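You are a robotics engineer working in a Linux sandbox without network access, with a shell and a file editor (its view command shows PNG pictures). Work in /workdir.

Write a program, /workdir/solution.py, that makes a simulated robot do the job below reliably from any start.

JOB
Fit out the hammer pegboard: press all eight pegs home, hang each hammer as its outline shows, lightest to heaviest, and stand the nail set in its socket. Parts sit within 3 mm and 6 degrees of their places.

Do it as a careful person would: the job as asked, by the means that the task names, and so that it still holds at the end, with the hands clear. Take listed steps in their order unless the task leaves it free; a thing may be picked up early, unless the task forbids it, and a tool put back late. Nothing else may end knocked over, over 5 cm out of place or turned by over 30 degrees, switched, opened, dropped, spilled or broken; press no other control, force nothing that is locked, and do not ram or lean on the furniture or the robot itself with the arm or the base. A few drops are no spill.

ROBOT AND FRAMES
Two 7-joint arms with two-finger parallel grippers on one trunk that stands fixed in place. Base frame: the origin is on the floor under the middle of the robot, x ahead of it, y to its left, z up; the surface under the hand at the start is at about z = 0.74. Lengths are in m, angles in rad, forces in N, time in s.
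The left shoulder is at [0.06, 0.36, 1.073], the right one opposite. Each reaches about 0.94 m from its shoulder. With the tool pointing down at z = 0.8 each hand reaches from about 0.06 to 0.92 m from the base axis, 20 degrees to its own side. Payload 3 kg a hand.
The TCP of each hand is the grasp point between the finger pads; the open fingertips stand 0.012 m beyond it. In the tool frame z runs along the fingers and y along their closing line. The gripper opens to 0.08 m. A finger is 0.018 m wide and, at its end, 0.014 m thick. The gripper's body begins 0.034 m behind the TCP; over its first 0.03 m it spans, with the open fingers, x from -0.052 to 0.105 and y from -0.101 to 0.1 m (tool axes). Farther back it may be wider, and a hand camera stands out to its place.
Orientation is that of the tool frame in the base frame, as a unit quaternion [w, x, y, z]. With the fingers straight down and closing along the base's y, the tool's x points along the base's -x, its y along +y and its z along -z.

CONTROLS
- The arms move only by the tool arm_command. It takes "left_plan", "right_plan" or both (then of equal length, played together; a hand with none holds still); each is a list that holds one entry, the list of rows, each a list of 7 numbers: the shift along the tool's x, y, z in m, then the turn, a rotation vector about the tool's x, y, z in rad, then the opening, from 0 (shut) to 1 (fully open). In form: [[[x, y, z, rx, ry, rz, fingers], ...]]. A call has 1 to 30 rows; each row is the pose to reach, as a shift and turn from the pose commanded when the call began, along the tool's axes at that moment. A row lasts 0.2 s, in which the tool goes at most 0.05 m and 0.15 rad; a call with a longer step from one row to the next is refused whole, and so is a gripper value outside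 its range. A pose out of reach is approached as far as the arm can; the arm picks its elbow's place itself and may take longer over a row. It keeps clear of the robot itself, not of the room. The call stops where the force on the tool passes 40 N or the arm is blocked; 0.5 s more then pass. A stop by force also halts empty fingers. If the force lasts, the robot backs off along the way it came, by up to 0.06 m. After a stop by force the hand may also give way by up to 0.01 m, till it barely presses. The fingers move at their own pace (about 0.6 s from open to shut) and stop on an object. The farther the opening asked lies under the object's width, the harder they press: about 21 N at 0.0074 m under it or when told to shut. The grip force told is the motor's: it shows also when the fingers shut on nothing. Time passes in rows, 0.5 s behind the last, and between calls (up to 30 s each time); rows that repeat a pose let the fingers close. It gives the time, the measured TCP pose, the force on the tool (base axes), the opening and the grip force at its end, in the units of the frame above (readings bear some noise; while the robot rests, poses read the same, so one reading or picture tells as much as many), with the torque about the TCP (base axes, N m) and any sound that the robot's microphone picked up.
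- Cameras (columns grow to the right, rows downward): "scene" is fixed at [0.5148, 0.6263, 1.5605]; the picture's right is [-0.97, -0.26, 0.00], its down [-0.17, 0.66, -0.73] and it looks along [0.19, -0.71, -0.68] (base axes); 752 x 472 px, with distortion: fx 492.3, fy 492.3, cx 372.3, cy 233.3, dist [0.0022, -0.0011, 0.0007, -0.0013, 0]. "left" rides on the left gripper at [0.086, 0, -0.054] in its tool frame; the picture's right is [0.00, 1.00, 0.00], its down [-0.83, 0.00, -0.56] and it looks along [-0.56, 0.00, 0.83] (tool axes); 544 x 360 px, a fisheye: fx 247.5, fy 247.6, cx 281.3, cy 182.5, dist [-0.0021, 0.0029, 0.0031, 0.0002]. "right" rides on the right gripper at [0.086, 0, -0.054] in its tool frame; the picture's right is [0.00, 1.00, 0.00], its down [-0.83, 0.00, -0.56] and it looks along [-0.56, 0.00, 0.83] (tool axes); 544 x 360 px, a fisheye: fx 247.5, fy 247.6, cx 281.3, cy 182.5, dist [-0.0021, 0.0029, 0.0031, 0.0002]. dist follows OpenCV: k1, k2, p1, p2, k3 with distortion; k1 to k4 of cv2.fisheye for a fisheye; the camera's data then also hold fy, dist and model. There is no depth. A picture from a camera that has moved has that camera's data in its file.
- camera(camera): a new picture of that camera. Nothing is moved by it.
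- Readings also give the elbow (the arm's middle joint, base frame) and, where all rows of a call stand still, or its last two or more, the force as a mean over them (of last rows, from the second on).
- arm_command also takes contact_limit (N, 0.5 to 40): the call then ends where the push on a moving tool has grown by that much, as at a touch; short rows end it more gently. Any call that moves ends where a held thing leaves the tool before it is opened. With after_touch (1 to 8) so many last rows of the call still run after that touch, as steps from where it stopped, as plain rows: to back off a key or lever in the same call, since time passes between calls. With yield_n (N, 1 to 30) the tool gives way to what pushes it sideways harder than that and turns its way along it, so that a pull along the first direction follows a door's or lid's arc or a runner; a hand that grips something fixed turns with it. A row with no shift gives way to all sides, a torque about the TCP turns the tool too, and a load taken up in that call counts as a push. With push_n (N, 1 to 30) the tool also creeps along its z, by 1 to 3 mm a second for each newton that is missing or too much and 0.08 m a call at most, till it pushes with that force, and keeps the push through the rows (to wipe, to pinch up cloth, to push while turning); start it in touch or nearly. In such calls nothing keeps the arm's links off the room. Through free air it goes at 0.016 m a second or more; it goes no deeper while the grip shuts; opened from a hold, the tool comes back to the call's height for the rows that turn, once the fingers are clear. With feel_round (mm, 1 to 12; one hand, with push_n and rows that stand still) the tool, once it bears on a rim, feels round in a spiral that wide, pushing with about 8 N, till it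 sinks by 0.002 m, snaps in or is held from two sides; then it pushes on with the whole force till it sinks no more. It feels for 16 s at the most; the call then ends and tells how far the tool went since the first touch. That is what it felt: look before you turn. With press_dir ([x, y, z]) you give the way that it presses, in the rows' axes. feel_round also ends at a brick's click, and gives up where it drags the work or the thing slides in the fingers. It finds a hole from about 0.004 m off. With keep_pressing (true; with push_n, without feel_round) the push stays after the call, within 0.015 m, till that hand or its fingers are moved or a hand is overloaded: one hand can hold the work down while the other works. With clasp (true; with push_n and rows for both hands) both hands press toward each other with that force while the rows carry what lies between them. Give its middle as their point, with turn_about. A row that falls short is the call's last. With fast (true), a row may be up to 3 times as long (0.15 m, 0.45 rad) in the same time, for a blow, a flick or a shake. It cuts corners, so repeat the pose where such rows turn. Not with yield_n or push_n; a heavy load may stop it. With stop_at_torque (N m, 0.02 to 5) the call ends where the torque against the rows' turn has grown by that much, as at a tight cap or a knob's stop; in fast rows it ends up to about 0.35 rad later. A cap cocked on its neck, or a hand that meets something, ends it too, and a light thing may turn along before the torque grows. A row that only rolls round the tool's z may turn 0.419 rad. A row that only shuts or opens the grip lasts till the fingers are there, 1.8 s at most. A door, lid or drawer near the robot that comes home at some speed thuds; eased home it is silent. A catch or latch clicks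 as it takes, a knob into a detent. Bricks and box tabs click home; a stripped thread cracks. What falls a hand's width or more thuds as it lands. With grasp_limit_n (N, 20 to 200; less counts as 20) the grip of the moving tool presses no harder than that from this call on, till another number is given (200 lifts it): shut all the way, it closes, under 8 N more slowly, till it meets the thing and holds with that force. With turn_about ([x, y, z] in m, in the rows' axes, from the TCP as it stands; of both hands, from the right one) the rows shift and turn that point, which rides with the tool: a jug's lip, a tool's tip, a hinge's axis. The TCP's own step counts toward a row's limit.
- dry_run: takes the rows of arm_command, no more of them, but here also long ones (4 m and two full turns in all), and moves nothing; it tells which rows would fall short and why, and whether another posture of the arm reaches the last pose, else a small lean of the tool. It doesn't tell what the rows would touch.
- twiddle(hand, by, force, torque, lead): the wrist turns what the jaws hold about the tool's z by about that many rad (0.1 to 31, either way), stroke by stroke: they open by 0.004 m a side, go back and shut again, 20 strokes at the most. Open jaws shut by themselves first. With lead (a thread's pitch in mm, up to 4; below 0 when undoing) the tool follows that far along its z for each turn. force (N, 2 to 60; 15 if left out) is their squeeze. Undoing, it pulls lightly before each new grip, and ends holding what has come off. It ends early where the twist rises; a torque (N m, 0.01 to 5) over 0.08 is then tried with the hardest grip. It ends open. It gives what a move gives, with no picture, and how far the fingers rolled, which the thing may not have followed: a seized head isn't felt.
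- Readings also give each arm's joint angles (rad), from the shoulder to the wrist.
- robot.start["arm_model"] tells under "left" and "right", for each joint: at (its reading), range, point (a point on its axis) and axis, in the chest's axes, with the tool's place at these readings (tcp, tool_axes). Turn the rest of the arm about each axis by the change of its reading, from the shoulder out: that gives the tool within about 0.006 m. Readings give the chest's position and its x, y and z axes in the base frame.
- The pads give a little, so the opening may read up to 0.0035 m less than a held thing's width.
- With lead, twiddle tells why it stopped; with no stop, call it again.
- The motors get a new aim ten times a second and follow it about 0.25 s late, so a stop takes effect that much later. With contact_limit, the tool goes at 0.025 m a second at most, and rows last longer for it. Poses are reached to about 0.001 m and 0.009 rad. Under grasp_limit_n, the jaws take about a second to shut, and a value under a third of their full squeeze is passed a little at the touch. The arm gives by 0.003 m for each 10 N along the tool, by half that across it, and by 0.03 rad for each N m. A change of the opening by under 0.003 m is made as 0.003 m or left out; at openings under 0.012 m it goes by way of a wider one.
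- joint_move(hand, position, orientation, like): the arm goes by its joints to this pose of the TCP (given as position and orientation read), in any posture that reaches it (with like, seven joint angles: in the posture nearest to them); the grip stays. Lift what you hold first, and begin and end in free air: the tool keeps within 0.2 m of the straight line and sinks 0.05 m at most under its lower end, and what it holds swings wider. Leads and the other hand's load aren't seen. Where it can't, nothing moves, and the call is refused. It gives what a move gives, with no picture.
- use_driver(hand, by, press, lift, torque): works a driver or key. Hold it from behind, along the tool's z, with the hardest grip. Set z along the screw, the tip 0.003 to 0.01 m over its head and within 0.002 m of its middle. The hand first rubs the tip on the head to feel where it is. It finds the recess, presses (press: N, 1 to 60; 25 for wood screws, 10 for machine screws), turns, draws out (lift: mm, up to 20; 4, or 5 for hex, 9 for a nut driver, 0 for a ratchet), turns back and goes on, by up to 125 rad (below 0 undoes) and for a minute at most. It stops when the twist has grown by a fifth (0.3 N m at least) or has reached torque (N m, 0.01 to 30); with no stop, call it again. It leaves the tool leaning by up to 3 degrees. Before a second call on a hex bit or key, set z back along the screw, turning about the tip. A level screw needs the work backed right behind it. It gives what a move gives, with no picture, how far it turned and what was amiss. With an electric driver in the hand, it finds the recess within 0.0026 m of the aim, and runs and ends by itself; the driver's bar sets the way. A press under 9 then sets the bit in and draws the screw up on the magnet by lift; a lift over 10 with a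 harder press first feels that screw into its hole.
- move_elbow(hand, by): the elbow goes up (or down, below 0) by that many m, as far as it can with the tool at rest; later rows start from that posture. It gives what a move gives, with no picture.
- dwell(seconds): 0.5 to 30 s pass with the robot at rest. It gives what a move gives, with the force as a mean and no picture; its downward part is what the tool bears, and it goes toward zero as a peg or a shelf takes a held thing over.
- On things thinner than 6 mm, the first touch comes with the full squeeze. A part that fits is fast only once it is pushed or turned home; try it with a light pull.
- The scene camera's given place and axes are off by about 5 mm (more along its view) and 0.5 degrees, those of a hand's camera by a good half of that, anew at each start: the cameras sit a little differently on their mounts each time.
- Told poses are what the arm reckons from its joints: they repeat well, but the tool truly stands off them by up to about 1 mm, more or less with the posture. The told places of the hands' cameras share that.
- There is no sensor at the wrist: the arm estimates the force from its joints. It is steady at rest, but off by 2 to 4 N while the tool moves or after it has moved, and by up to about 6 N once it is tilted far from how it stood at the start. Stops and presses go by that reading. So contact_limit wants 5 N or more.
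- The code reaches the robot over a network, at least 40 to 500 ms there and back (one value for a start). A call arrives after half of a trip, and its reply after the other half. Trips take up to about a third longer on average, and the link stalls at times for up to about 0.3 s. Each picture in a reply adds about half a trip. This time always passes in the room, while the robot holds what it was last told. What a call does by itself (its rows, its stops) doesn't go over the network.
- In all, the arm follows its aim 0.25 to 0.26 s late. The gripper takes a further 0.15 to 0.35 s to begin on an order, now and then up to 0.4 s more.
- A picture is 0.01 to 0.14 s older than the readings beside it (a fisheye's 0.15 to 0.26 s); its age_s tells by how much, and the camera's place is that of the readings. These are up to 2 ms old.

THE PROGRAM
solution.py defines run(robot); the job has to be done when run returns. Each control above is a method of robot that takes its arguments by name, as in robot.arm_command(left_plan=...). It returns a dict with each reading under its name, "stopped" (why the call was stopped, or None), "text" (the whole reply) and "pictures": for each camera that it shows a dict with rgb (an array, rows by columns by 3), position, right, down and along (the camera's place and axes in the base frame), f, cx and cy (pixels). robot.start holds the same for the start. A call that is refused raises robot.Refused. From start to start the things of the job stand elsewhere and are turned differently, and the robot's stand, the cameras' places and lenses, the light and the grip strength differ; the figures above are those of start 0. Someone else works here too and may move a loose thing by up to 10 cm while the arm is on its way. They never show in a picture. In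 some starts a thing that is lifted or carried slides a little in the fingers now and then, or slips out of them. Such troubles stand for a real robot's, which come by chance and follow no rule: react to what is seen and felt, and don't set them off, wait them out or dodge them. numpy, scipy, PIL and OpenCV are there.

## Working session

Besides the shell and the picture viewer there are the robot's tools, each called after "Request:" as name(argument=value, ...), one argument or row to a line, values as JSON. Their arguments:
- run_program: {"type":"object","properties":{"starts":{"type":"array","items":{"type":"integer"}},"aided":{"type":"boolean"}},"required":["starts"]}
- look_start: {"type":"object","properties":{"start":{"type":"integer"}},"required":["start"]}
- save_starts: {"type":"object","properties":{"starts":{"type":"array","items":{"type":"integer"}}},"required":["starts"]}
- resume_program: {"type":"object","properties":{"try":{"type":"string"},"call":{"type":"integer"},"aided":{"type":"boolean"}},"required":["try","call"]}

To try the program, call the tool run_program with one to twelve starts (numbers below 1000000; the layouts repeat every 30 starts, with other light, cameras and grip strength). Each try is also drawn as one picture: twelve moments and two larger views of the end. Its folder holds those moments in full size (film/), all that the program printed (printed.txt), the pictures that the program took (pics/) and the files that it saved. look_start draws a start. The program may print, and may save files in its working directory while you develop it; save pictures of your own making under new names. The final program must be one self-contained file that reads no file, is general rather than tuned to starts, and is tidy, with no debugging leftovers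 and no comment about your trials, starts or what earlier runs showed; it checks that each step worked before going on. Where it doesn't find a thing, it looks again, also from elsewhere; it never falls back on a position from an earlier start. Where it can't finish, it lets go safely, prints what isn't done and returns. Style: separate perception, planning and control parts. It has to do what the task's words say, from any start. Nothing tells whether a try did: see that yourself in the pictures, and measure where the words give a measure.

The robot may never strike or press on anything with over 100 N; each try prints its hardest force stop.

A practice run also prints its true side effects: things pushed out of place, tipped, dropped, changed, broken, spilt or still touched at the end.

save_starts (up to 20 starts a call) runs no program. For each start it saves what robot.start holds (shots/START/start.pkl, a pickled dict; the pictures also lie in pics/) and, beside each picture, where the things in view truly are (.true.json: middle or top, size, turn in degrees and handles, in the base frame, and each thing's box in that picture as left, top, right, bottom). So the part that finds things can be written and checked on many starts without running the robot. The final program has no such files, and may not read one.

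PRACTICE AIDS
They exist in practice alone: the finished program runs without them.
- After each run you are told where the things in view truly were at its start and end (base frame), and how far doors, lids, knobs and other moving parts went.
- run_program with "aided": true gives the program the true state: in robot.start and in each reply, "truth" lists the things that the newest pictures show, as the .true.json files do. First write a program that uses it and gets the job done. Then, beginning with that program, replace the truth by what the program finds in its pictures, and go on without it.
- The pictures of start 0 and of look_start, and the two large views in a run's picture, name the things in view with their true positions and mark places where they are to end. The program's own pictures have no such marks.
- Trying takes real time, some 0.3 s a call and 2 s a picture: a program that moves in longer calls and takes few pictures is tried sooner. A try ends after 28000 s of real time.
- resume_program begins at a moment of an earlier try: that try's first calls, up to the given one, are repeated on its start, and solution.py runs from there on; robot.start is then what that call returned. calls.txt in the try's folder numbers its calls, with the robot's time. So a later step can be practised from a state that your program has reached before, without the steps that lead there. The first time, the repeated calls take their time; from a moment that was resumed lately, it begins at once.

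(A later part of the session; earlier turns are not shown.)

```bash
cd /workdir && cat src/f_control.py; cat dev/hook.py; cat dev/show.sh; cat dev/v1.py; cat dev/T.py
```

```text
# ======================================================================================
# Control
# ======================================================================================

class Arm:
    """One arm with its hand and its camera."""

    MOST_ROWS = 30
    TOOL_GIVE = 0.3 * MM    # for each N of a push, on top of what the joints give

    def __init__(self, robot, side):
        self.robot, self.side = robot, side
        self.kinematics = Kinematics(robot.start["arm_model"][side], robot.start["chest position"])
        self._note(robot.start)
        self.fingers = min(self.opening / FULL_OPENING, 1.0)
        self.aim, self.free_force = self.pose, self.force
        self.trail = []    # the poses through which the hand came to where it is
        self.part = self.first_grasp = self.grasp = None    # what it holds, how it took that, and how it has it now
        self.snaps = 0
        picture = robot.start["pictures"][side]
        self.mount = calibrate_mount(picture, inv(self.pose) @ told_camera_pose(picture))

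    def _note(self, reply):
        self.pose = shift(*reply[f"{self.side}_position"])
        self.pose[:3, :3] = Rotation.from_quat(np.roll(reply[f"{self.side}_orientation"], -1)).as_matrix()
        self.posture = np.array(reply[f"{self.side}_joint angles"])
        self.opening = reply[f"{self.side}_opening"]
        self.force = np.array(reply[f"{self.side}_wrist_force"])

    def _listen(self, reply):
        self.snaps += sum(text.startswith("heard") and "snap" in text for text in reply["text"].splitlines())

    def _call(self, control, **arguments):
        """Calls a control of the robot and keeps its readings; tells why it was stopped, if it was."""
        try:
            reply = control(**arguments)
        except self.robot.Refused as refusal:
            raise Setback(f"the {self.side} arm refused a move: {refusal}")
        self._note(reply)
        self._listen(reply)
        if self.part and not self.holds(self.part.kind, self.grasp):
            self.part, self.aim = None, self.pose
            raise Slip("it slipped out of the fingers")
        return reply["stopped"]

    def _play(self, steps, **options):
        rows = [[float(value) for value in (*six, self.fingers)] for six in steps]
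        return self._call(self.robot.arm_command, **{f"{self.side}_plan": [rows]}, **options)

    def _shares(self, whole, pace):
        count = min(int(max(norm(whole[:3]) / pace, norm(whole[3:]) / 0.07)) + 1, self.MOST_ROWS)
        return np.linspace(0, 1, count + 1)[1:, None]

    def _reach(self, goal, pace):
        for _ in range(3):
            whole = step_between(self.aim, goal)
            stopped = self._play(self._shares(whole, pace) * whole)
            arrived = not stopped and distance(self.pose, goal) < 2.5 * MM
            self.aim = goal if arrived else self.pose
            if arrived:
                return
            if stopped:
                break
        raise Setback(f"the {self.side} hand fell short of its aim ({stopped or 'out of reach'})")

    def glide(self, goal, pace=0.02):
        """Goes straight to a pose through free air."""
        self.trail.append(self.aim)
        self._reach(goal, pace)
        self.free_force = self.force

    def feel(self, goal, pace=0.003, touch=9.0):
        """Goes straight toward a pose, ever slower, till it touches something; tells how far it stayed short."""
        self.trail.append(self.aim)
        whole = step_between(self.aim, goal)
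        shares = 1 - (1 - self._shares(whole, pace / 1.6)) ** 1.6
        if self._play(shares * whole, contact_limit=touch):
            whole *= step_between(self.aim, self.pose)[:3] @ whole[:3] / (whole[:3] @ whole[:3])
        self.aim = self.aim @ step(whole)
        return distance(self.pose, goal)

    def press(self, direction, force, rows=5, aside=np.zeros(3), **options):
        """Bears on something along a direction, with a shift across it; both are given in the base frame."""
        way = [float(value) for value in direction @ self.pose[:3, :3]]
        across = (aside - direction * (aside @ direction)) @ self.pose[:3, :3]
        shares = np.minimum(np.arange(1, rows + 1) / max(4, norm(across) / (4 * MM)), 1)[:, None]
        self._play(shares * np.r_[across, 0, 0, 0], push_n=force, press_dir=way, **options)
        push = direction * (direction @ (self.free_force - self.force))
        self.aim = shift(*self.kinematics.give(self.posture, push) + self.TOOL_GIVE * push) @ self.pose

    def ease_off(self):
        """Takes back what the arm gave under a press, so that the hand doesn't spring when it lets go."""
        whole = step_between(self.aim, self.pose)
        self.aim = self.pose
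        self._play(self._shares(whole, 0.003) * whole)

    def drag(self, direction, stroke):
        """Bears lightly on what lies before the fingertips, and takes it along."""
        self.free_force = self.force
        self.press(direction, 6)
        self.press(direction, 6, int(norm(stroke) / (4 * MM)) + 2, stroke)
        self.ease_off()

    def snap_in(self, direction):
        """Presses till a snap is heard, and tells whether it was. It steers so as to leave no load across the push."""
        snaps = self.snaps
        for force, rows in ((28, 15), (30, 30)):
            if self.snaps == snaps:
                load = self.force - self.free_force
                aside = self.kinematics.give(self.posture, direction * force + load)
                self.press(direction, force, rows, aside)
        self.ease_off()
        return self.snaps > snaps

    def leave(self, *way):
        """Gets out of a tight place: through these poses, else the way it came."""
        self.trail = list(way[::-1]) or self.trail
        while self.trail:
            goal = self.trail.pop()
            try:
                self._reach(goal, 0.008)
            except Slip:
                self.trail.append(goal)
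                raise

    def swing(self, posture):
        """Goes by the joints to a posture."""
        goal = self.kinematics.pose(posture)
        orientation = np.roll(Rotation.from_matrix(goal[:3, :3]).as_quat(), 1)
        self.trail = []
        stopped = self._call(self.robot.joint_move, hand=self.side, position=goal[:3, 3].tolist(),
                             orientation=orientation.tolist(), like=posture.tolist())
        self.aim = self.pose if stopped else goal
        if stopped:
            raise Setback(f"the {self.side} arm was stopped on its way ({stopped})")

    def open(self, opening):
        self.part = None
        if abs(opening / FULL_OPENING - self.fingers) > 0.01:
            self.fingers = opening / FULL_OPENING
            self._play(np.zeros((3, 6)))

    def shut(self):
        self.fingers = 0.0
        self._play(np.zeros((5, 6)))

    def holds(self, kind, grasp):
        return 0.35 < self.opening / kind.span(grasp) < 1.4

    def look(self):
        self._call(self.robot.dwell, seconds=0.5)
        reply = self.robot.camera(camera=self.side)
        self._listen(reply)
        return hand_view(reply["pictures"][self.side], self.pose, self.mount, self.opening)

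    def points(self):
        """The hand and its load, in the tool's frame."""
        load = [placed(inv(self.grasp), self.part.kind.skin)] if self.part else []
        return np.vstack([hand_points(self.opening)] + load)


# ---------------- dev hook ----------------
import pickle, time, traceback
np.set_printoptions(precision=1, suppress=True, linewidth=200)
import builtins, sys
TRACE = open('trace.txt', 'w')
def print(*a, **k):
    builtins.print(*a, file=TRACE, flush=True)
    if sys._getframe(1).f_code.co_name in ('attempt', 'run', 'finish'):
        text = ' '.join(map(str, a))[:140]; STATE['rep'] = STATE.get('rep', 0) + 1 if text == STATE.get('last') else 0; STATE['last'] = text
        if STATE['rep'] < 2 or STATE['rep'] == 8: builtins.print(f"#{STATE['n']}", text, '(x9)' * (STATE['rep'] == 8))
    if sys._getframe(1).f_code.co_name == 'attempt':
        job = sys._getframe(1).f_locals['self']
        SCENES[STATE['n']] = (job.scene.board, [(p.kind.badge, p.pose, p.home, p.done) for p in job.scene.parts], [arm.posture for arm in job.arms]); pickle.dump(SCENES, open('scenes.pkl', 'wb'))
SCENES = {}
LOG = []; STATE = {'truth': None, 't': 0, 'job': None, 'n': 0}
class Spy:
    def __init__(s, r): s.r = r; s.start = r.start; s.Refused = r.Refused
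    def __getattr__(s, name):
        def call(**kw):
            rep = getattr(s.r, name)(**kw); STATE['n'] += 1
            if rep.get('truth') and name == 'camera': STATE['truth'] = rep['truth']
            STATE['t'] = rep.get('t', STATE['t'])
            LOG.append((name, kw, {k: v for k, v in rep.items() if k != 'arm_model'}))
            h = kw.get('hand') or ('left' if 'left_plan' in kw else 'right' if 'right_plan' in kw else None)
            snd = [l for l in rep.get('text', '').split('\n') if 'sound' in l or 'microph' in l or 'heard' in l]
            if h:
                x = {k: v for k, v in kw.items() if k in ('contact_limit', 'push_n', 'feel_round')}
                e = '' if name != 'joint_move' else ' dq %.2f' % np.abs(np.array(kw['like']) - rep[h + '_joint angles']).max()
                print(f"  #{STATE['n']} t={STATE['t']:.0f} {name[:5]} {h[0]} {np.array(rep[h+'_position'])*1000} F{rep[h+'_wrist_force']} o{rep[h+'_opening']*1000:.1f} {x or ''}{e} {(rep['stopped'] or '').split(';')[0].split('hand): ')[-1][:150]} {snd or ''}")
            elif snd: print('  sound', snd)
            return rep
        return call
def truth_pose(kind, near):
    key = {'walnut': 'peg', 'red': 'nail set'}.get(kind.badge, kind.badge)
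    P = kind.shape.points; c = (P.min(0) + P.max(0)) / 2; mine = placed(near, c)
    T = [t for t in STATE['truth'] or [] if key in t['name'] and 'board' not in t['name']]
    if not T: return ''
    t = min(T, key=lambda t: norm(np.array(t['centre']) - mine))
    return f"err {(mine - t['centre'])*1000} truth {np.array(t['centre'])*1000} yaw {t['yaw']} tilt {t['tilt']}"
def wrap(name, show):
    f = globals()[name]
    def g(*a, **k):
        t = time.process_time(); r = f(*a, **k); print(f'{name} {show(r, *a)} ({time.process_time()-t:.1f}s)'); return r
    globals()[name] = g
fs = lambda f: f's={f.support:.2f} v={f.visible:.2f} w={f.weakest:.2f}'
wrap('fit_board', lambda f, *a: f'{fs(f)} {f.pose[:3,3]*1000} yaw {np.degrees(f.pose[1,0]):.2f}')
wrap('search_resting', lambda f, v, sc, p: f'{p.kind.badge} {fs(f)} ' + (truth_pose(p.kind, f.pose) if f.pose is not None else ''))
wrap('fit_held', lambda f, v, tool, k, g: f'{k.badge} {fs(f)} moved {step_between(tool@inv(g)@shift(*g[:3,3]), f.pose@shift(*g[:3,3]))*[1e3,1e3,1e3,57.3,57.3,57.3]} {truth_pose(k, f.pose)}')
wrap('fit_placed', lambda f, v, sc, p, pose: f'{p.kind.badge} {fs(f)} off {step_between(pose, f.pose)*[1e3,1e3,1e3,57.3,57.3,57.3]} {truth_pose(p.kind, f.pose)}')
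wrap('plan_fetch', lambda r, *a: r and f'{r[0].side} {r[1].part.kind.badge} cost {r[1].cost:.2f}')
wrap('misplacement', lambda r, *a: f'{r:.2f}')
wrap('best_choice', lambda r, *a: r and f'{r[0].side} cost {r[1].cost:.2f}')
wrap('plan_relay', lambda r, *a: r and f'{r[0].side} cost {r[1].cost:.2f}')
_update = Job.update
def update(self, views, wanted=()):
    parts = list(dict.fromkeys([*wanted, *self.loose(self.tools)])); old = [p.pose for p in parts]; _update(self, views, wanted)
    print('seen', STATE.pop('fr', ''))
    for k, (part, o) in enumerate(zip(parts, old)):
        d = None if o is None or part.pose is None else step_between(o, part.pose)*[1e3,1e3,1e3,57.3,57.3,57.3]
        if k == 0 or d is None or abs(d).max() > 5: print('update', part.kind.badge, 'LOST' if part.pose is None else 'FOUND' if d is None else d, '' if part.pose is None else truth_pose(part.kind, part.pose))
Job.update = update
_gap = Planner.gap
def gap(self, p):
    g = _gap(self, p)
    if __import__('sys')._getframe(1).f_code.co_name != 'ranked': print(f'gap {g*1000:.1f}')
    return g
Planner.gap = gap
_fr = fit_resting
def fit_resting(views, scene, part, guess, **k):
    f = _fr(views, scene, part, guess, **k)
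    if sys._getframe(1).f_code.co_name == 'update': STATE.setdefault('fr', []).append(f'{part.kind.badge[:2]} {f.support:.2f}/{f.visible:.2f}')
    return f
_run = run
def run(robot):
    STATE['truth'] = robot.start.get('truth')
    try: _run(Spy(robot))
    except Exception: traceback.print_exc(file=__import__('sys').stdout)
    pickle.dump((robot.start, LOG), open('log.pkl', 'wb'))
    print('calls', STATE['n'], 't', STATE['t'], 'cpu', time.process_time())
#!/bin/sh
awk -v a=$2 -v b=$3 '/^  #/{n=substr($1,2)+0} n>=a&&n<=b' /workdir/runs/$1/trace.txt | cut -c1-${4:-190} | sed "s/  */ /g; s/{'contact_limit': \([0-9.]*\)}/CL\1/; s/the force on the tool changed by as much as was asked/TOUCH/; s/ dq 0.0.//" | uniq
exec(open('/workdir/dev/T.py').read())
ims=[]
for run,a,b,n in [x.split(':') for x in sys.argv[1:]]:
    S,L,V=runviews(run)
    for k in [k for k in V if int(a)<=k<=int(b)][:int(n)]:
        im=np.ascontiguousarray(np.clip(255*(V[k].rgb/255)**0.8,0,255).astype(np.uint8)); cv2.putText(im,f'{run[9:]} {k} {V[k].hand}',(10,20),0,0.6,(255,0,0),2); ims.append(im)
save('a',tile(ims,3))
import sys,pickle,json,glob,time
for f in sorted(glob.glob('/workdir/src/[a-z]_*.py')): exec(compile(open(f).read(),f,'exec'))
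np.set_printoptions(precision=4,suppress=True,linewidth=200)
def start(s): return pickle.load(open(f'/workdir/shots/{s}/start.pkl','rb'))
def save(n,im): cv2.imwrite(f'/workdir/view/{n}.png',np.clip(im,0,255).astype(np.uint8)[:,:,::-1])
def toolpose(S,h):
    q=S[h+'_orientation']; T=shift(*S[h+'_position']); T[:3,:3]=Rotation.from_quat([q[1],q[2],q[3],q[0]]).as_matrix(); return T
MOUNT0=shift(0.0861,0,-0.0542); MOUNT0[:3,:3]=Rotation.from_matrix(np.array([[0,1,0],[-0.8268,0,-0.5625],[-0.5625,0,0.8268]]).T).as_matrix()
def truth(s):
    T={}
    for f in glob.glob(f'/workdir/shots/{s}/pics/*.true.json'):
        d=json.load(open(f)); d=d if isinstance(d,list) else d.get('things',d)
        for t in d: T.setdefault(t['name'],[]).append(t)
    pegs=np.array([t['centre'] for t in T['hammer peg']]); T['board']=shift(pegs[:,0].min()+0.248,(pegs[:,1].min()+pegs[:,1].max())/2,0.74); return T
LYING=turn(y=np.pi/2)
def true_pose(kind,t):
    P=kind.shape.points; c=(P.min(0)+P.max(0))/2
    return shift(*t['centre'])@turn(z=np.radians(t['yaw']+90))@LYING@turn(y=np.radians(t['tilt']-90))@shift(*-c)
def overlay(view,items,box=None,k=3,gamma=0.8):
    if box is None:
        uv=np.vstack([view.pixels(placed(p,s.points)) for s,p in items]); box=np.r_[np.maximum(uv.min(0)-12,0),np.minimum(uv.max(0)+12,view.rgb.shape[1::-1])].astype(int)
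    im=cv2.resize(view.rgb[box[1]:box[3],box[0]:box[2]],None,fx=k,fy=k,interpolation=cv2.INTER_CUBIC); im=np.ascontiguousarray(255*(np.clip(im,0,255)/255)**gamma).astype(np.uint8)
    for s,p in items:
        _,uv,n,_=silhouette(view,s,p)
        for u in (uv-box[:2]+0.5)*k-0.5: cv2.circle(im,tuple(np.int32(u*8)),6,(0,255,255),-1,cv2.LINE_AA,3)
    return im
def tile(ims,n,w=None,h=None):
    w=w or max(i.shape[1] for i in ims); h=h or max(i.shape[0] for i in ims); out=np.zeros((h*((len(ims)+n-1)//n),w*n,3),np.uint8)
    for k,i in enumerate(ims):
        f=min(1,w/i.shape[1],h/i.shape[0]); i=cv2.resize(i,None,fx=f,fy=f,interpolation=cv2.INTER_AREA)[:h,:w]; out[k//n*h:k//n*h+i.shape[0],k%n*w:k%n*w+i.shape[1]]=i
    return out
def logviews(run,s):
    S=start(s); M={h:calibrate_mount(S['pictures'][h],MOUNT0) for h in('left','right')}
    out=[]
    for tag,h,p,R,tr in pickle.load(open(f'/workdir/runs/{run}/log.pkl','rb')):
        v=View(p,told_camera_pose(p)) if h=='scene' else hand_view(p,toolpose(R,h),M[h],R[h+'_opening'])
        v.tag,v.hand,v.read,v.truth=tag,h,R,tr; v.tool=None if h=='scene' else toolpose(R,h); out.append(v)
    return out
KINDS=dict(zip(['yellow','green','black','white','nail'],HAMMERS+[NAIL_SET]))
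def ortho(v,frame,xr,yr,res,grid=0.01,gamma=0.8):
    # picture: columns along -y, rows along -x of the frame
    xs=np.arange(xr[1],xr[0],-res); ys=np.arange(yr[1],yr[0],-res); X,Y=np.meshgrid(xs,ys,indexing='ij'); P=placed(frame,np.stack([X,Y,0*X],-1))
    vs=v if isinstance(v,list) else [v]
    im=np.mean([cv2.remap(w.rgb,np.float32(w.pixels(P)),None,cv2.INTER_CUBIC) for w in vs],0); im=np.ascontiguousarray(255*(np.clip(im,0,255)/255)**gamma).astype(np.uint8)
    for t in np.arange(np.ceil(yr[0]/grid)*grid,yr[1],grid):
        u=int((yr[1]-t)/res); cv2.line(im,(u,0),(u,6),(0,0,255)); cv2.putText(im,f'{t*1000:.0f}',(u-10,16),0,0.33,(0,0,255))
    for t in np.arange(np.ceil(xr[0]/grid)*grid,xr[1],grid):
        u=int((xr[1]-t)/res); cv2.line(im,(0,u),(6,u),(0,0,255)); cv2.putText(im,f'{t*1000:.0f}',(8,u+3),0,0.33,(0,0,255))
    return im
def runviews(run):
    import os
    S,L=pickle.load(open(glob.glob(f'/workdir/runs/{run}*/log.pkl')[0],'rb'))
    M={h:calibrate_mount(S['pictures'][h],inv(toolpose(S,h))@told_camera_pose(S['pictures'][h])) for h in('left','right')}
    out={}; R=S
    for i,(n,kw,r) in enumerate(L):
        if 'left_position' in r and n!='camera': R=r
        if n=='camera':
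            h=kw['camera']; p=r['pictures'][h]
            v=View(p,told_camera_pose(p)) if h=='scene' else hand_view(p,toolpose(R,h),M[h],R[h+'_opening'])
            v.hand,v.read,v.truth=h,R,r.get('truth'); v.tool=None if h=='scene' else toolpose(R,h); out[i+1]=v
    return S,L,out
```

```bash
cd /workdir && dev/mk.sh && cat runs/042_start103063/printed.txt; sed -n 1,250p src/b_models.py
```

```text
2049 solution.py
16 oz cross peen hammer: it met a peg on its way in
16 oz cross peen hammer: no way home in that grasp
Done: the pegs, the hammers and the nail set are home.


# ======================================================================================
# Models
#
# The board's frame stands on the table under the board's face, in line with the middle
# of the peg rack: x into the board, y to the left, z up. A part's frame is at its top
# (head, knob or cap) with z pointing out of that top; a hanging hammer has the board's axes.
# ======================================================================================

class Shape:
    """A union of convex pieces, each spanning two neighbouring rings of a painted section."""

    def __init__(self, *sections):
        self.sections = sections
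        self.pieces = [np.vstack(rings[k:k + 2]) for _, rings in sections for k in range(len(rings) - 1)]
        self.paints = [paint for paint, rings in sections for _ in range(len(rings) - 1)]
        self.points = np.vstack(self.pieces)


def oval(squareness):
    """A unit ring: a circle at squareness 2, more and more a square above that."""
    angle = np.linspace(0, 2 * np.pi, 16, endpoint=False)
    circle = np.c_[np.cos(angle), np.sin(angle)]
    return np.sign(circle) * np.abs(circle) ** (2 / squareness)


def rod(stations, flatten=1.0, squareness=2):
    """Rings along -z from (distance from the top, radius)."""
    ring = oval(squareness)
    return np.array([np.c_[ring * [flatten * radius, radius], np.full(len(ring), -depth)]
                     for depth, radius in stations]) * MM


def bar(stations, squareness):
    """Rings along y from (y, top, bottom, half thickness)."""
    across, up = oval(squareness).T
    return np.array([np.c_[across * half, np.full(len(up), y), (up * (bottom - top) - top - bottom) / 2]
                     for y, top, bottom, half in stations]) * MM


def block(*stations):
    """Oblong rings along z from (z, x from, x to, y from, y to)."""
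    return np.array([[(x0, y0, z), (x1, y0, z), (x1, y1, z), (x0, y1, z)] for z, x0, x1, y0, y1 in stations]) * MM


def skin(rings, spacing):
    """Points over the sides of a section, about a spacing apart."""
    patches = []
    for near, far in zip(rings, rings[1:]):
        for ring in np.linspace(near, far, 2 + int(norm(far - near).max() / spacing)):
            patches += [np.linspace(a, b, 1 + int(norm(b - a) / spacing), endpoint=False)
                        for a, b in zip(ring, np.roll(ring, 1, axis=0))]
    points = np.vstack(patches)
    return points[np.unique(np.round(points / (spacing / 2)), axis=0, return_index=True)[1]]


@dataclass(eq=False)
class Kind:
    """What is known of a part before it is seen."""
    name: str
    shape: Shape
    badge: str            # the paint that gives it away
    length: float
    width: float          # where it is gripped
    rest_height: float    # of its axis, lying on a top
    balance: float        # distance of the centre of mass from the top
    home: np.ndarray = None    # in the board's frame

    def __post_init__(self):
        self.skin = np.vstack([skin(rings, 6 * MM) for _, rings in self.shape.sections])

    def span(self, grasp):
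        """How far apart the pads are when they hold it, from the sides or end to end."""
        return self.length if abs(grasp[2, 1]) > 0.9 else self.width


def hammer_kind(name, colour, y, balance, head, handle):
    shape = Shape(*[("steel", rings) for rings in head], ("ash", handle[:4]), (colour, handle[3:]))
    half, _, _ = shape.points.max(0)
    return Kind(name, shape, colour, -handle[-1, 0, 2], 2 * handle[2, :, 1].max(), half, balance * MM,
                shift(-COLLAR - half - 2 * MM, y * MM, 290 * MM))


COLLAR = 3 * MM
HAMMERS = [
    hammer_kind("4 oz tack hammer", "yellow", 199.3, 59, [
        bar([(42.6, 6.2, 11.8, 2.8), (41.2, 4.4, 13.3, 4), (24.3, 2, 16.8, 6.1), (10.3, 0.5, 18.4, 9),
             (-2.1, 0, 18.2, 9.1), (-13.6, 0.1, 17.6, 8.6), (-34.3, 1.8, 15.5, 6.6), (-35, 3.3, 14.3, 5.7)], 4.1)],
        rod([(15, 8.7), (45, 7.8), (73, 7.1), (112.2, 8.9), (175, 9.2), (222, 10.2), (225, 8.8)], 0.8, 2.6)),
    hammer_kind("8 oz curved claw hammer", "green", 86.3, 72, [
        bar([(48.2, 4.9, 21.1, 8.9), (46.6, 0.9, 24, 11.6), (36, 0.7, 23.8, 11.6), (31.1, 3.4, 20.1, 8.5),
             (25.1, 4.1, 18.5, 7.6), (10, 3.5, 20.6, 9.4)], 2),
        rod([(0, 9.5), (1.8, 12.6), (35.9, 13.7), (36.5, 12.1)], 0.73, 3.8),
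        bar([(-3.4, -0.2, 20, 9.5), (-9.3, 0.5, 20.3, 9.2), (-18, 3.5, 20.4, 9.8), (-25.4, 8, 23.8, 10.5),
             (-33.2, 15.5, 30.7, 10.6), (-41, 28.4, 40.1, 10.7), (-47.3, 45.6, 49.1, 10.8)], 5.8)],
        rod([(35, 11.3), (57, 10.3), (79, 9.4), (125, 11.6), (200, 12.2), (245.7, 13.9), (250, 12.5)], 0.74, 2.9)),
    hammer_kind("12 oz straight claw hammer", "black", -53.7, 63, [
        bar([(60.3, 4.6, 24, 10.1), (58.8, 1.1, 27.4, 13.2), (36.7, 0.7, 27.4, 13.2), (31.4, 4, 25, 10.3),
             (24.6, 6.1, 23.7, 9), (11.1, 2.2, 26.6, 11.9)], 2.1),
        rod([(0.2, 10.9), (0.6, 12.7), (37.7, 15.3), (38.2, 13.3)], 0.7, 4.5),
        bar([(-3.5, 0, 17.8, 10.8), (-13.7, 0.6, 18.3, 10.2), (-26.5, 4.1, 17.6, 11.1), (-38.7, 8.6, 19.4, 11),
             (-51.7, 15.9, 22.9, 11.1), (-63.2, 24.7, 26.1, 11)], 5.9)],
        rod([(36, 11.9), (60, 10.5), (85, 9.7), (128.6, 12), (208, 12.7), (253.8, 14.3), (258, 12.9)], 0.77, 2.8)),
    hammer_kind("16 oz cross peen hammer", "white", -177.6, 53, [
        bar([(33, 6.7, 28.8, 11.6), (30.9, 3.3, 32.7, 14), (22.9, 1.3, 34, 14.9), (3.2, 0, 34, 16.1),
             (-15.2, 0.3, 34.3, 16), (-25.6, 5.9, 33.8, 14.7), (-34, 12.9, 31.8, 13.7), (-37, 16.6, 28.6, 11.7)], 3.4)],
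        rod([(30, 11.5), (52, 10.4), (74, 9.3), (120.8, 11.7), (192, 12.4), (236.1, 13.9), (240, 11.9)], 0.78, 2.6)),
]
PEG = Kind("peg", Shape(("walnut", rod([(0, 6), (3, 8.9), (10.6, 8.9)])), ("walnut", rod([(9, 4.8), (56, 4.8)])),
                        ("walnut", rod([(55, 8.9), (58, 8.9)])), ("walnut", rod([(57, 5.7), (71, 5.7), (72, 4.8)]))),
           "walnut", 72 * MM, 10 * MM, 9 * MM, 32 * MM)
SEATED_PEG = Shape(*PEG.shape.sections[:3])
PEG_STANDS_OUT = 58 * MM
NAIL_SET = Kind("nail set", Shape(("red", rod([(0, 5.4), (20.5, 5.4)], squareness=12)),
                                  ("steel", rod([(20, 3.85), (81.5, 3.85), (104, 1.1)]))),
                "red", 104 * MM, 11 * MM, 5 * MM, 40 * MM, shift(-30 * MM, -243.4 * MM, 189 * MM))

SHOWN_AT_HOME = {PEG: SEATED_PEG, NAIL_SET: Shape(NAIL_SET.shape.sections[0], ("steel", rod([(20, 3.85), (53, 3.85)])))}

# Each paint as the logarithm of its colour over the table's: brightness, red-green, yellow-blue.
TINTS = {"yellow": (0.04, 0.04, 0.86), "green": (-0.27, -0.57, -0.26), "black": (-0.62, -0.12, -0.3),
         "white": (0.58, -0.12, -0.26), "ash": (0.09, 0.08, 0.19), "steel": (-0.5, -0.05, -0.19),
         "red": (-0.31, 0.67, 0.25), "walnut": (-0.55, 0.16, 0.08)}

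HOLES = np.array([(0, 220.9, 267.9), (0, 178.8, 268), (0, 110.6, 266.2), (0, 63.6, 261.8), (0, -28.6, 260.9),
                  (0, -77.7, 267.3), (0, -154.1, 251.6), (0, -200.2, 251.5)]) * MM
PEG_HOMES = [shift(*hole) @ turn(y=-np.pi / 2) @ shift(z=PEG_STANDS_OUT) for hole in HOLES]
RACK_PLACES = [shift((-248 + 42 * row) * MM, side * MM, 78 * MM) for side in (24, -24) for row in range(4)]
SPINS = np.array([turn(z=angle) for angle in np.radians(np.arange(0, 360, 45))])
LEANS_IN_RACK = [np.eye(4), *shift(z=-60 * MM) @ SPINS @ turn(x=0.25) @ shift(z=63 * MM)]
LEANS_IN_HOLE = shift(z=-PEG_STANDS_OUT) @ SPINS @ turn(x=0.06) @ inv(SPINS) @ shift(z=PEG_STANDS_OUT)
SOCKET = block((77.6, -44.8, 0, -261, -227.5), (135, -44.8, 0, -261, -227.5))
SOCKET_TOP = SOCKET[..., 2].max()

# What shows on the board's face: the painted outlines, the holes and the socket.
BOARD = Shape(*[("outline", placed(kind.home, rings) * [0, 1, 1])
                for kind in HAMMERS for _, rings in kind.shape.sections],
              *[("hole", hole + rod([(0, 5.9)] * 2)[..., ::-1]) for hole in HOLES], ("socket", SOCKET))
OUTLINES_MIDDLE = (0, 0, 0.2)

TABLE_HEIGHT = 0.74
FURNITURE = {
    "table": block((-60, -355, 22, -1100, 395), (0, -355, 22, -1100, 395)),
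    "socket": SOCKET,
    "rack": block((0, -266, -104, -40, 40), (20, -266, -104, -40, 40)),
    "rack's tie": block((0, -104, 0, -40, 40), (12, -104, 0, -40, 40)),
    "rack's foot": block((0, -266, -104, -55, 55), (4, -266, -104, -55, 55)),
    "wall": block((-700, 20, 200, -1500, 1500), (1200, 20, 200, -1500, 1500)),
    "board": block((0, 0, 22, -277, 265), (345, 0, 22, -277, 265)),
    "cradle": block((0, -214, -157, -381, -358), (18, -214, -157, -381, -358)),
    "tray": block((0, -210, -105, -1100, -470), (32, -210, -105, -1100, -470)),
    "stock": block((0, -325, -258, -1100, -466), (36, -325, -258, -1100, -466)),
    "other tools": block((0, -330, 0, -1100, -640), (150, -330, 0, -1100, -640)),
    "poster's foot": block((0, -75, -55, -1100, -502), (45, -75, -55, -1100, -502)),
    "poster": block((20, -66, 22, -1100, -502), (330, -66, 22, -1100, -502)),
}
# The heights at which things lie on the furniture.
TOPS = {"table": 0.0, "rack": 20 * MM, "rack's tie": 12 * MM, "rack's foot": 4 * MM, "cradle": 11 * MM}
ROBOT_STAND = block((0, -400, 200, -550, 550), (750, -400, 200, -550, 550))
ARM_BASE = block((-340, -90, 90, -90, 90), (90, -90, 90, -90, 90))

# The dark finger pads of the open hand as its camera sees them, in the tool's frame.
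PAD_RIM = np.array([(8, 49.9, 10.7), (8, 38.6, 10.5), (-1, 38, 9.4), (-6, 39.1, 8.1), (-10, 40.6, -4.2),
                    (-10, 49.3, -4.1), (8, 49.6, -4.6)]) * MM
PADS = Shape(*[("pad", [PAD_RIM * [1, side, 1]] * 2) for side in (1, -1)])

CAMERA_PLACE, CAMERA_ALONG = np.array([(0.086, 0, -0.054), (-0.56, 0, 0.83)])
FULL_OPENING = 0.08
PALM_DEPTH = 34 * MM
FINGER = block((12, -9, 9, 0, 13), (-5, -9, 9, 0, 15), (-22, -10.5, 10.5, 0, 26), (-34, -10.5, 10.5, 0, 26))
HAND_BODY = [block((-34, 0, 0, -80, 80), (-34, -21, 21, -101, 101), (-60, -26, 26, -103, 103),
                   (-100, -32, 32, -95, 95), (-135, -42, 42, -90, 90)),
             block((-47, -52, -22, -32, 32), (-85, -52, -22, -32, 32)),
             block((-47, 88, 100, -18, 18), (-68, 72, 114, -18, 18), (-90, 30, 100, -18, 18))]
PALM_EDGE = Shape(*[("hand", block((-34, -21, 21, y, y + 26), (-50, -24, 24, y, y + 26)))
                    for y in range(-104, 104, 26)])


def fingers(points, opening):
    """Points of one finger, for both fingers at an opening."""
    return [(points + [0, opening / 2, 0]) * [1, side, 1] for side in (1, -1)]


FINGER_SKIN = skin(FINGER, 6 * MM)
BODY_SKIN = np.vstack([skin(rings, 11 * MM) for rings in HAND_BODY])


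def hand_points(opening):
    return np.vstack([BODY_SKIN] + fingers(FINGER_SKIN, opening))


@dataclass(eq=False)
class Part:
    kind: Kind
    pose: np.ndarray = None    # in the base frame; None while it is held or lost
    home: np.ndarray = None    # in the board's frame, once it has been put there
    done: bool = False         # seen to sit there as it should
    placings: int = 0          # how often it has been put there

    @property
    def shape(self):
        """As much of it as shows."""
        return self.kind.shape if self.home is None else SHOWN_AT_HOME.get(self.kind, self.kind.shape)

    def touches(self, other):
        """Whether there is no room for a finger between the two."""
        spots, others = (placed(part.pose, part.kind.skin[::4]) for part in (self, other))
        return norm(spots[:, None] - others).min() < 0.02

    def lose(self):
        self.pose, self.home, self.done = None, None, False


LYING = turn(y=np.pi / 2)


def top_under(points):
    """The heights of what things lie on at these points of the board's frame."""
    heights = np.zeros(np.shape(points)[:-1])
    for name, height in TOPS.items():
        corners = FURNITURE[name][0, :, :2]
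        over = (points[..., :2] > corners.min(0)) & (points[..., :2] < corners.max(0))
        heights = np.maximum(heights, height * over.all(-1))
    return heights


def laid_down(board, kind, pose):
    """The pose of a part that lies at rest with the place and heading of this one; a hammer's handle slopes."""
    bearing = shift(z=-0.015 if kind in HAMMERS else -kind.balance)
    local = inv(board) @ pose @ bearing
    level = shift(*local[:2, 3], top_under(local[:3, 3]) + kind.rest_height) @ turn(z=np.arctan2(*local[1::-1, 2]))
    handle = placed(inv(bearing), kind.skin[kind.skin[:, 2] < -0.05])
    spots = placed(level @ LYING, handle)
    slope = ((spots[:, 2] - top_under(spots)) / -handle[:, 2]).min() if kind in HAMMERS else 0
    return board @ level @ LYING @ turn(y=-max(slope, -0.15)) @ inv(bearing)


@dataclass
class Scene:
    board: np.ndarray
    parts: list

    def standing(self, without=()):
        return [part for part in self.parts if part.pose is not None and part not in without]

    def free_rack_places(self):
        places = [self.board @ place for place in RACK_PLACES]
        return [place for place in places if all(distance(place, part.pose) > 0.021 for part in self.standing())]
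```

Request:
run_program(
  starts=[106126,103063],
)

```text
start 106126: the program ran to its end; ended at 1006 s after 533 calls; force stops 0; side effects: none; picture: runs/043_start106126/film.png
truly, at the start (base frame, m): yellow tack hammer middle [0.758, -0.036, 0.748], turned -87.0 degrees; green curved claw hammer middle [0.753, -0.182, 0.751], turned -82.0 degrees; black straight claw hammer middle [0.744, 0.344, 0.752], turned -90.0 degrees; white cross peen hammer middle [0.731, 0.2, 0.753], turned -85.0 degrees; nail set middle [0.734, -0.284, 0.756], turned -90.0 degrees; hammer peg middle [0.672, 0.109, 0.782], turned -90.0 degrees; hammer peg middle [0.672, 0.061, 0.782], turned -90.0 degrees; hammer peg middle [0.714, 0.109, 0.782], turned -90.0 degrees; hammer peg middle [0.714, 0.061, 0.782], turned -90.0 degrees; hammer peg middle [0.756, 0.109, 0.782], turned -90.0 degrees; hammer peg middle [0.756, 0.061, 0.782], turned -90.0 degrees; hammer peg middle [0.798, 0.109, 0.782], turned -90.0 degrees; hammer peg middle [0.798, 0.061, 0.782], turned -90.0 degrees
truly, at the end (base frame, m): yellow tack hammer middle [0.907, 0.289, 0.917], turned -90.0 degrees; green curved claw hammer middle [0.904, 0.171, 0.904], turned -90.0 degrees; black straight claw hammer middle [0.902, 0.028, 0.9], turned -90.0 degrees; white cross peen hammer middle [0.698, 0.081, 0.771], turned -89.0 degrees; nail set middle [0.89, -0.159, 0.877], turned -89.0 degrees; hammer peg middle [0.898, -0.069, 0.992], turned 89.0 degrees; hammer peg middle [0.898, -0.115, 0.991], turned 90.0 degrees; hammer peg middle [0.898, 0.057, 1.0], turned -4.0 degrees; hammer peg middle [0.898, 0.007, 1.007], turned 91.0 degrees; hammer peg middle [0.898, 0.149, 1.001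], turned 90.0 degrees; hammer peg middle [0.898, 0.195, 1.005], turned -90.0 degrees; hammer peg middle [0.898, 0.264, 1.008], turned 89.0 degrees; hammer peg middle [0.898, 0.306, 1.008], turned -106.0 degrees
#237 4 oz tack hammer: things lie otherwise than they did 
#381 16 oz cross peen hammer: the board doesn't show as it should 
#386 16 oz cross peen hammer: the board doesn't show as it should 
#421 16 oz cross peen hammer: the board doesn't show as it should (x9)
#498 16 oz cross peen hammer: the right arm refused a move: it found no way there; nothing moved 
#498 16 oz cross peen hammer: the right arm refused a move: it found no way there; nothing moved 
#498 16 oz cross peen hammer: the right arm refused a move: it found no way there; nothing moved (x9)
#524 Not done: 16 oz cross peen hammer. 
#524 calls 524 t 1006.3 cpu 63.511541604

start 103063: the program ran to its end; ended at 801 s after 398 calls; force stops 0; side effects: none; picture: runs/043_start103063/film.png
truly, at the start (base frame, m): yellow tack hammer middle [0.652, -0.156, 0.748], turned -96.0 degrees; green curved claw hammer middle [0.695, -0.276, 0.751], turned -92.0 degrees; black straight claw hammer middle [0.718, 0.285, 0.752], turned -87.0 degrees; white cross peen hammer middle [0.684, 0.109, 0.753], turned -73.0 degrees; nail set middle [0.684, -0.384, 0.756], turned -90.0 degrees; hammer peg middle [0.622, 0.009, 0.782], turned -90.0 degrees; hammer peg middle [0.622, -0.039, 0.782], turned -90.0 degrees; hammer peg middle [0.664, 0.009, 0.782], turned -90.0 degrees; hammer peg middle [0.664, -0.039, 0.782], turned -90.0 degrees; hammer peg middle [0.706, 0.009, 0.782], turned -90.0 degrees; hammer peg middle [0.706, -0.039, 0.782], turned -90.0 degrees; hammer peg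 middle [0.748, 0.009, 0.782], turned -90.0 degrees; hammer peg middle [0.748, -0.039, 0.782], turned -90.0 degrees
truly, at the end (base frame, m): yellow tack hammer middle [0.857, 0.188, 0.917], turned -90.0 degrees; green curved claw hammer middle [0.852, 0.071, 0.905], turned -91.0 degrees; black straight claw hammer middle [0.853, -0.072, 0.901], turned -90.0 degrees; white cross peen hammer middle [0.851, -0.193, 0.909], turned -90.0 degrees; nail set middle [0.84, -0.259, 0.877], turned -90.0 degrees; hammer peg middle [0.848, 0.164, 1.008], turned 90.0 degrees; hammer peg middle [0.848, 0.206, 1.008], turned -90.0 degrees; hammer peg middle [0.848, 0.095, 1.006], turned 90.0 degrees; hammer peg middle [0.848, 0.048, 1.001], turned 89.0 degrees; hammer peg middle [0.848, -0.044, 1.0], turned 90.0 degrees; hammer peg middle [0.848, -0.093, 1.007], turned -89.0 degrees; hammer peg middle [0.848, -0.215, 0.991], turned -87.0 degrees; hammer peg middle [0.848, -0.169, 0.991], turned -90.0 degrees
#398 Done: the pegs, the hammers and the nail set are home. 
#398 calls 398 t 801.0 cpu 52.696192399
```

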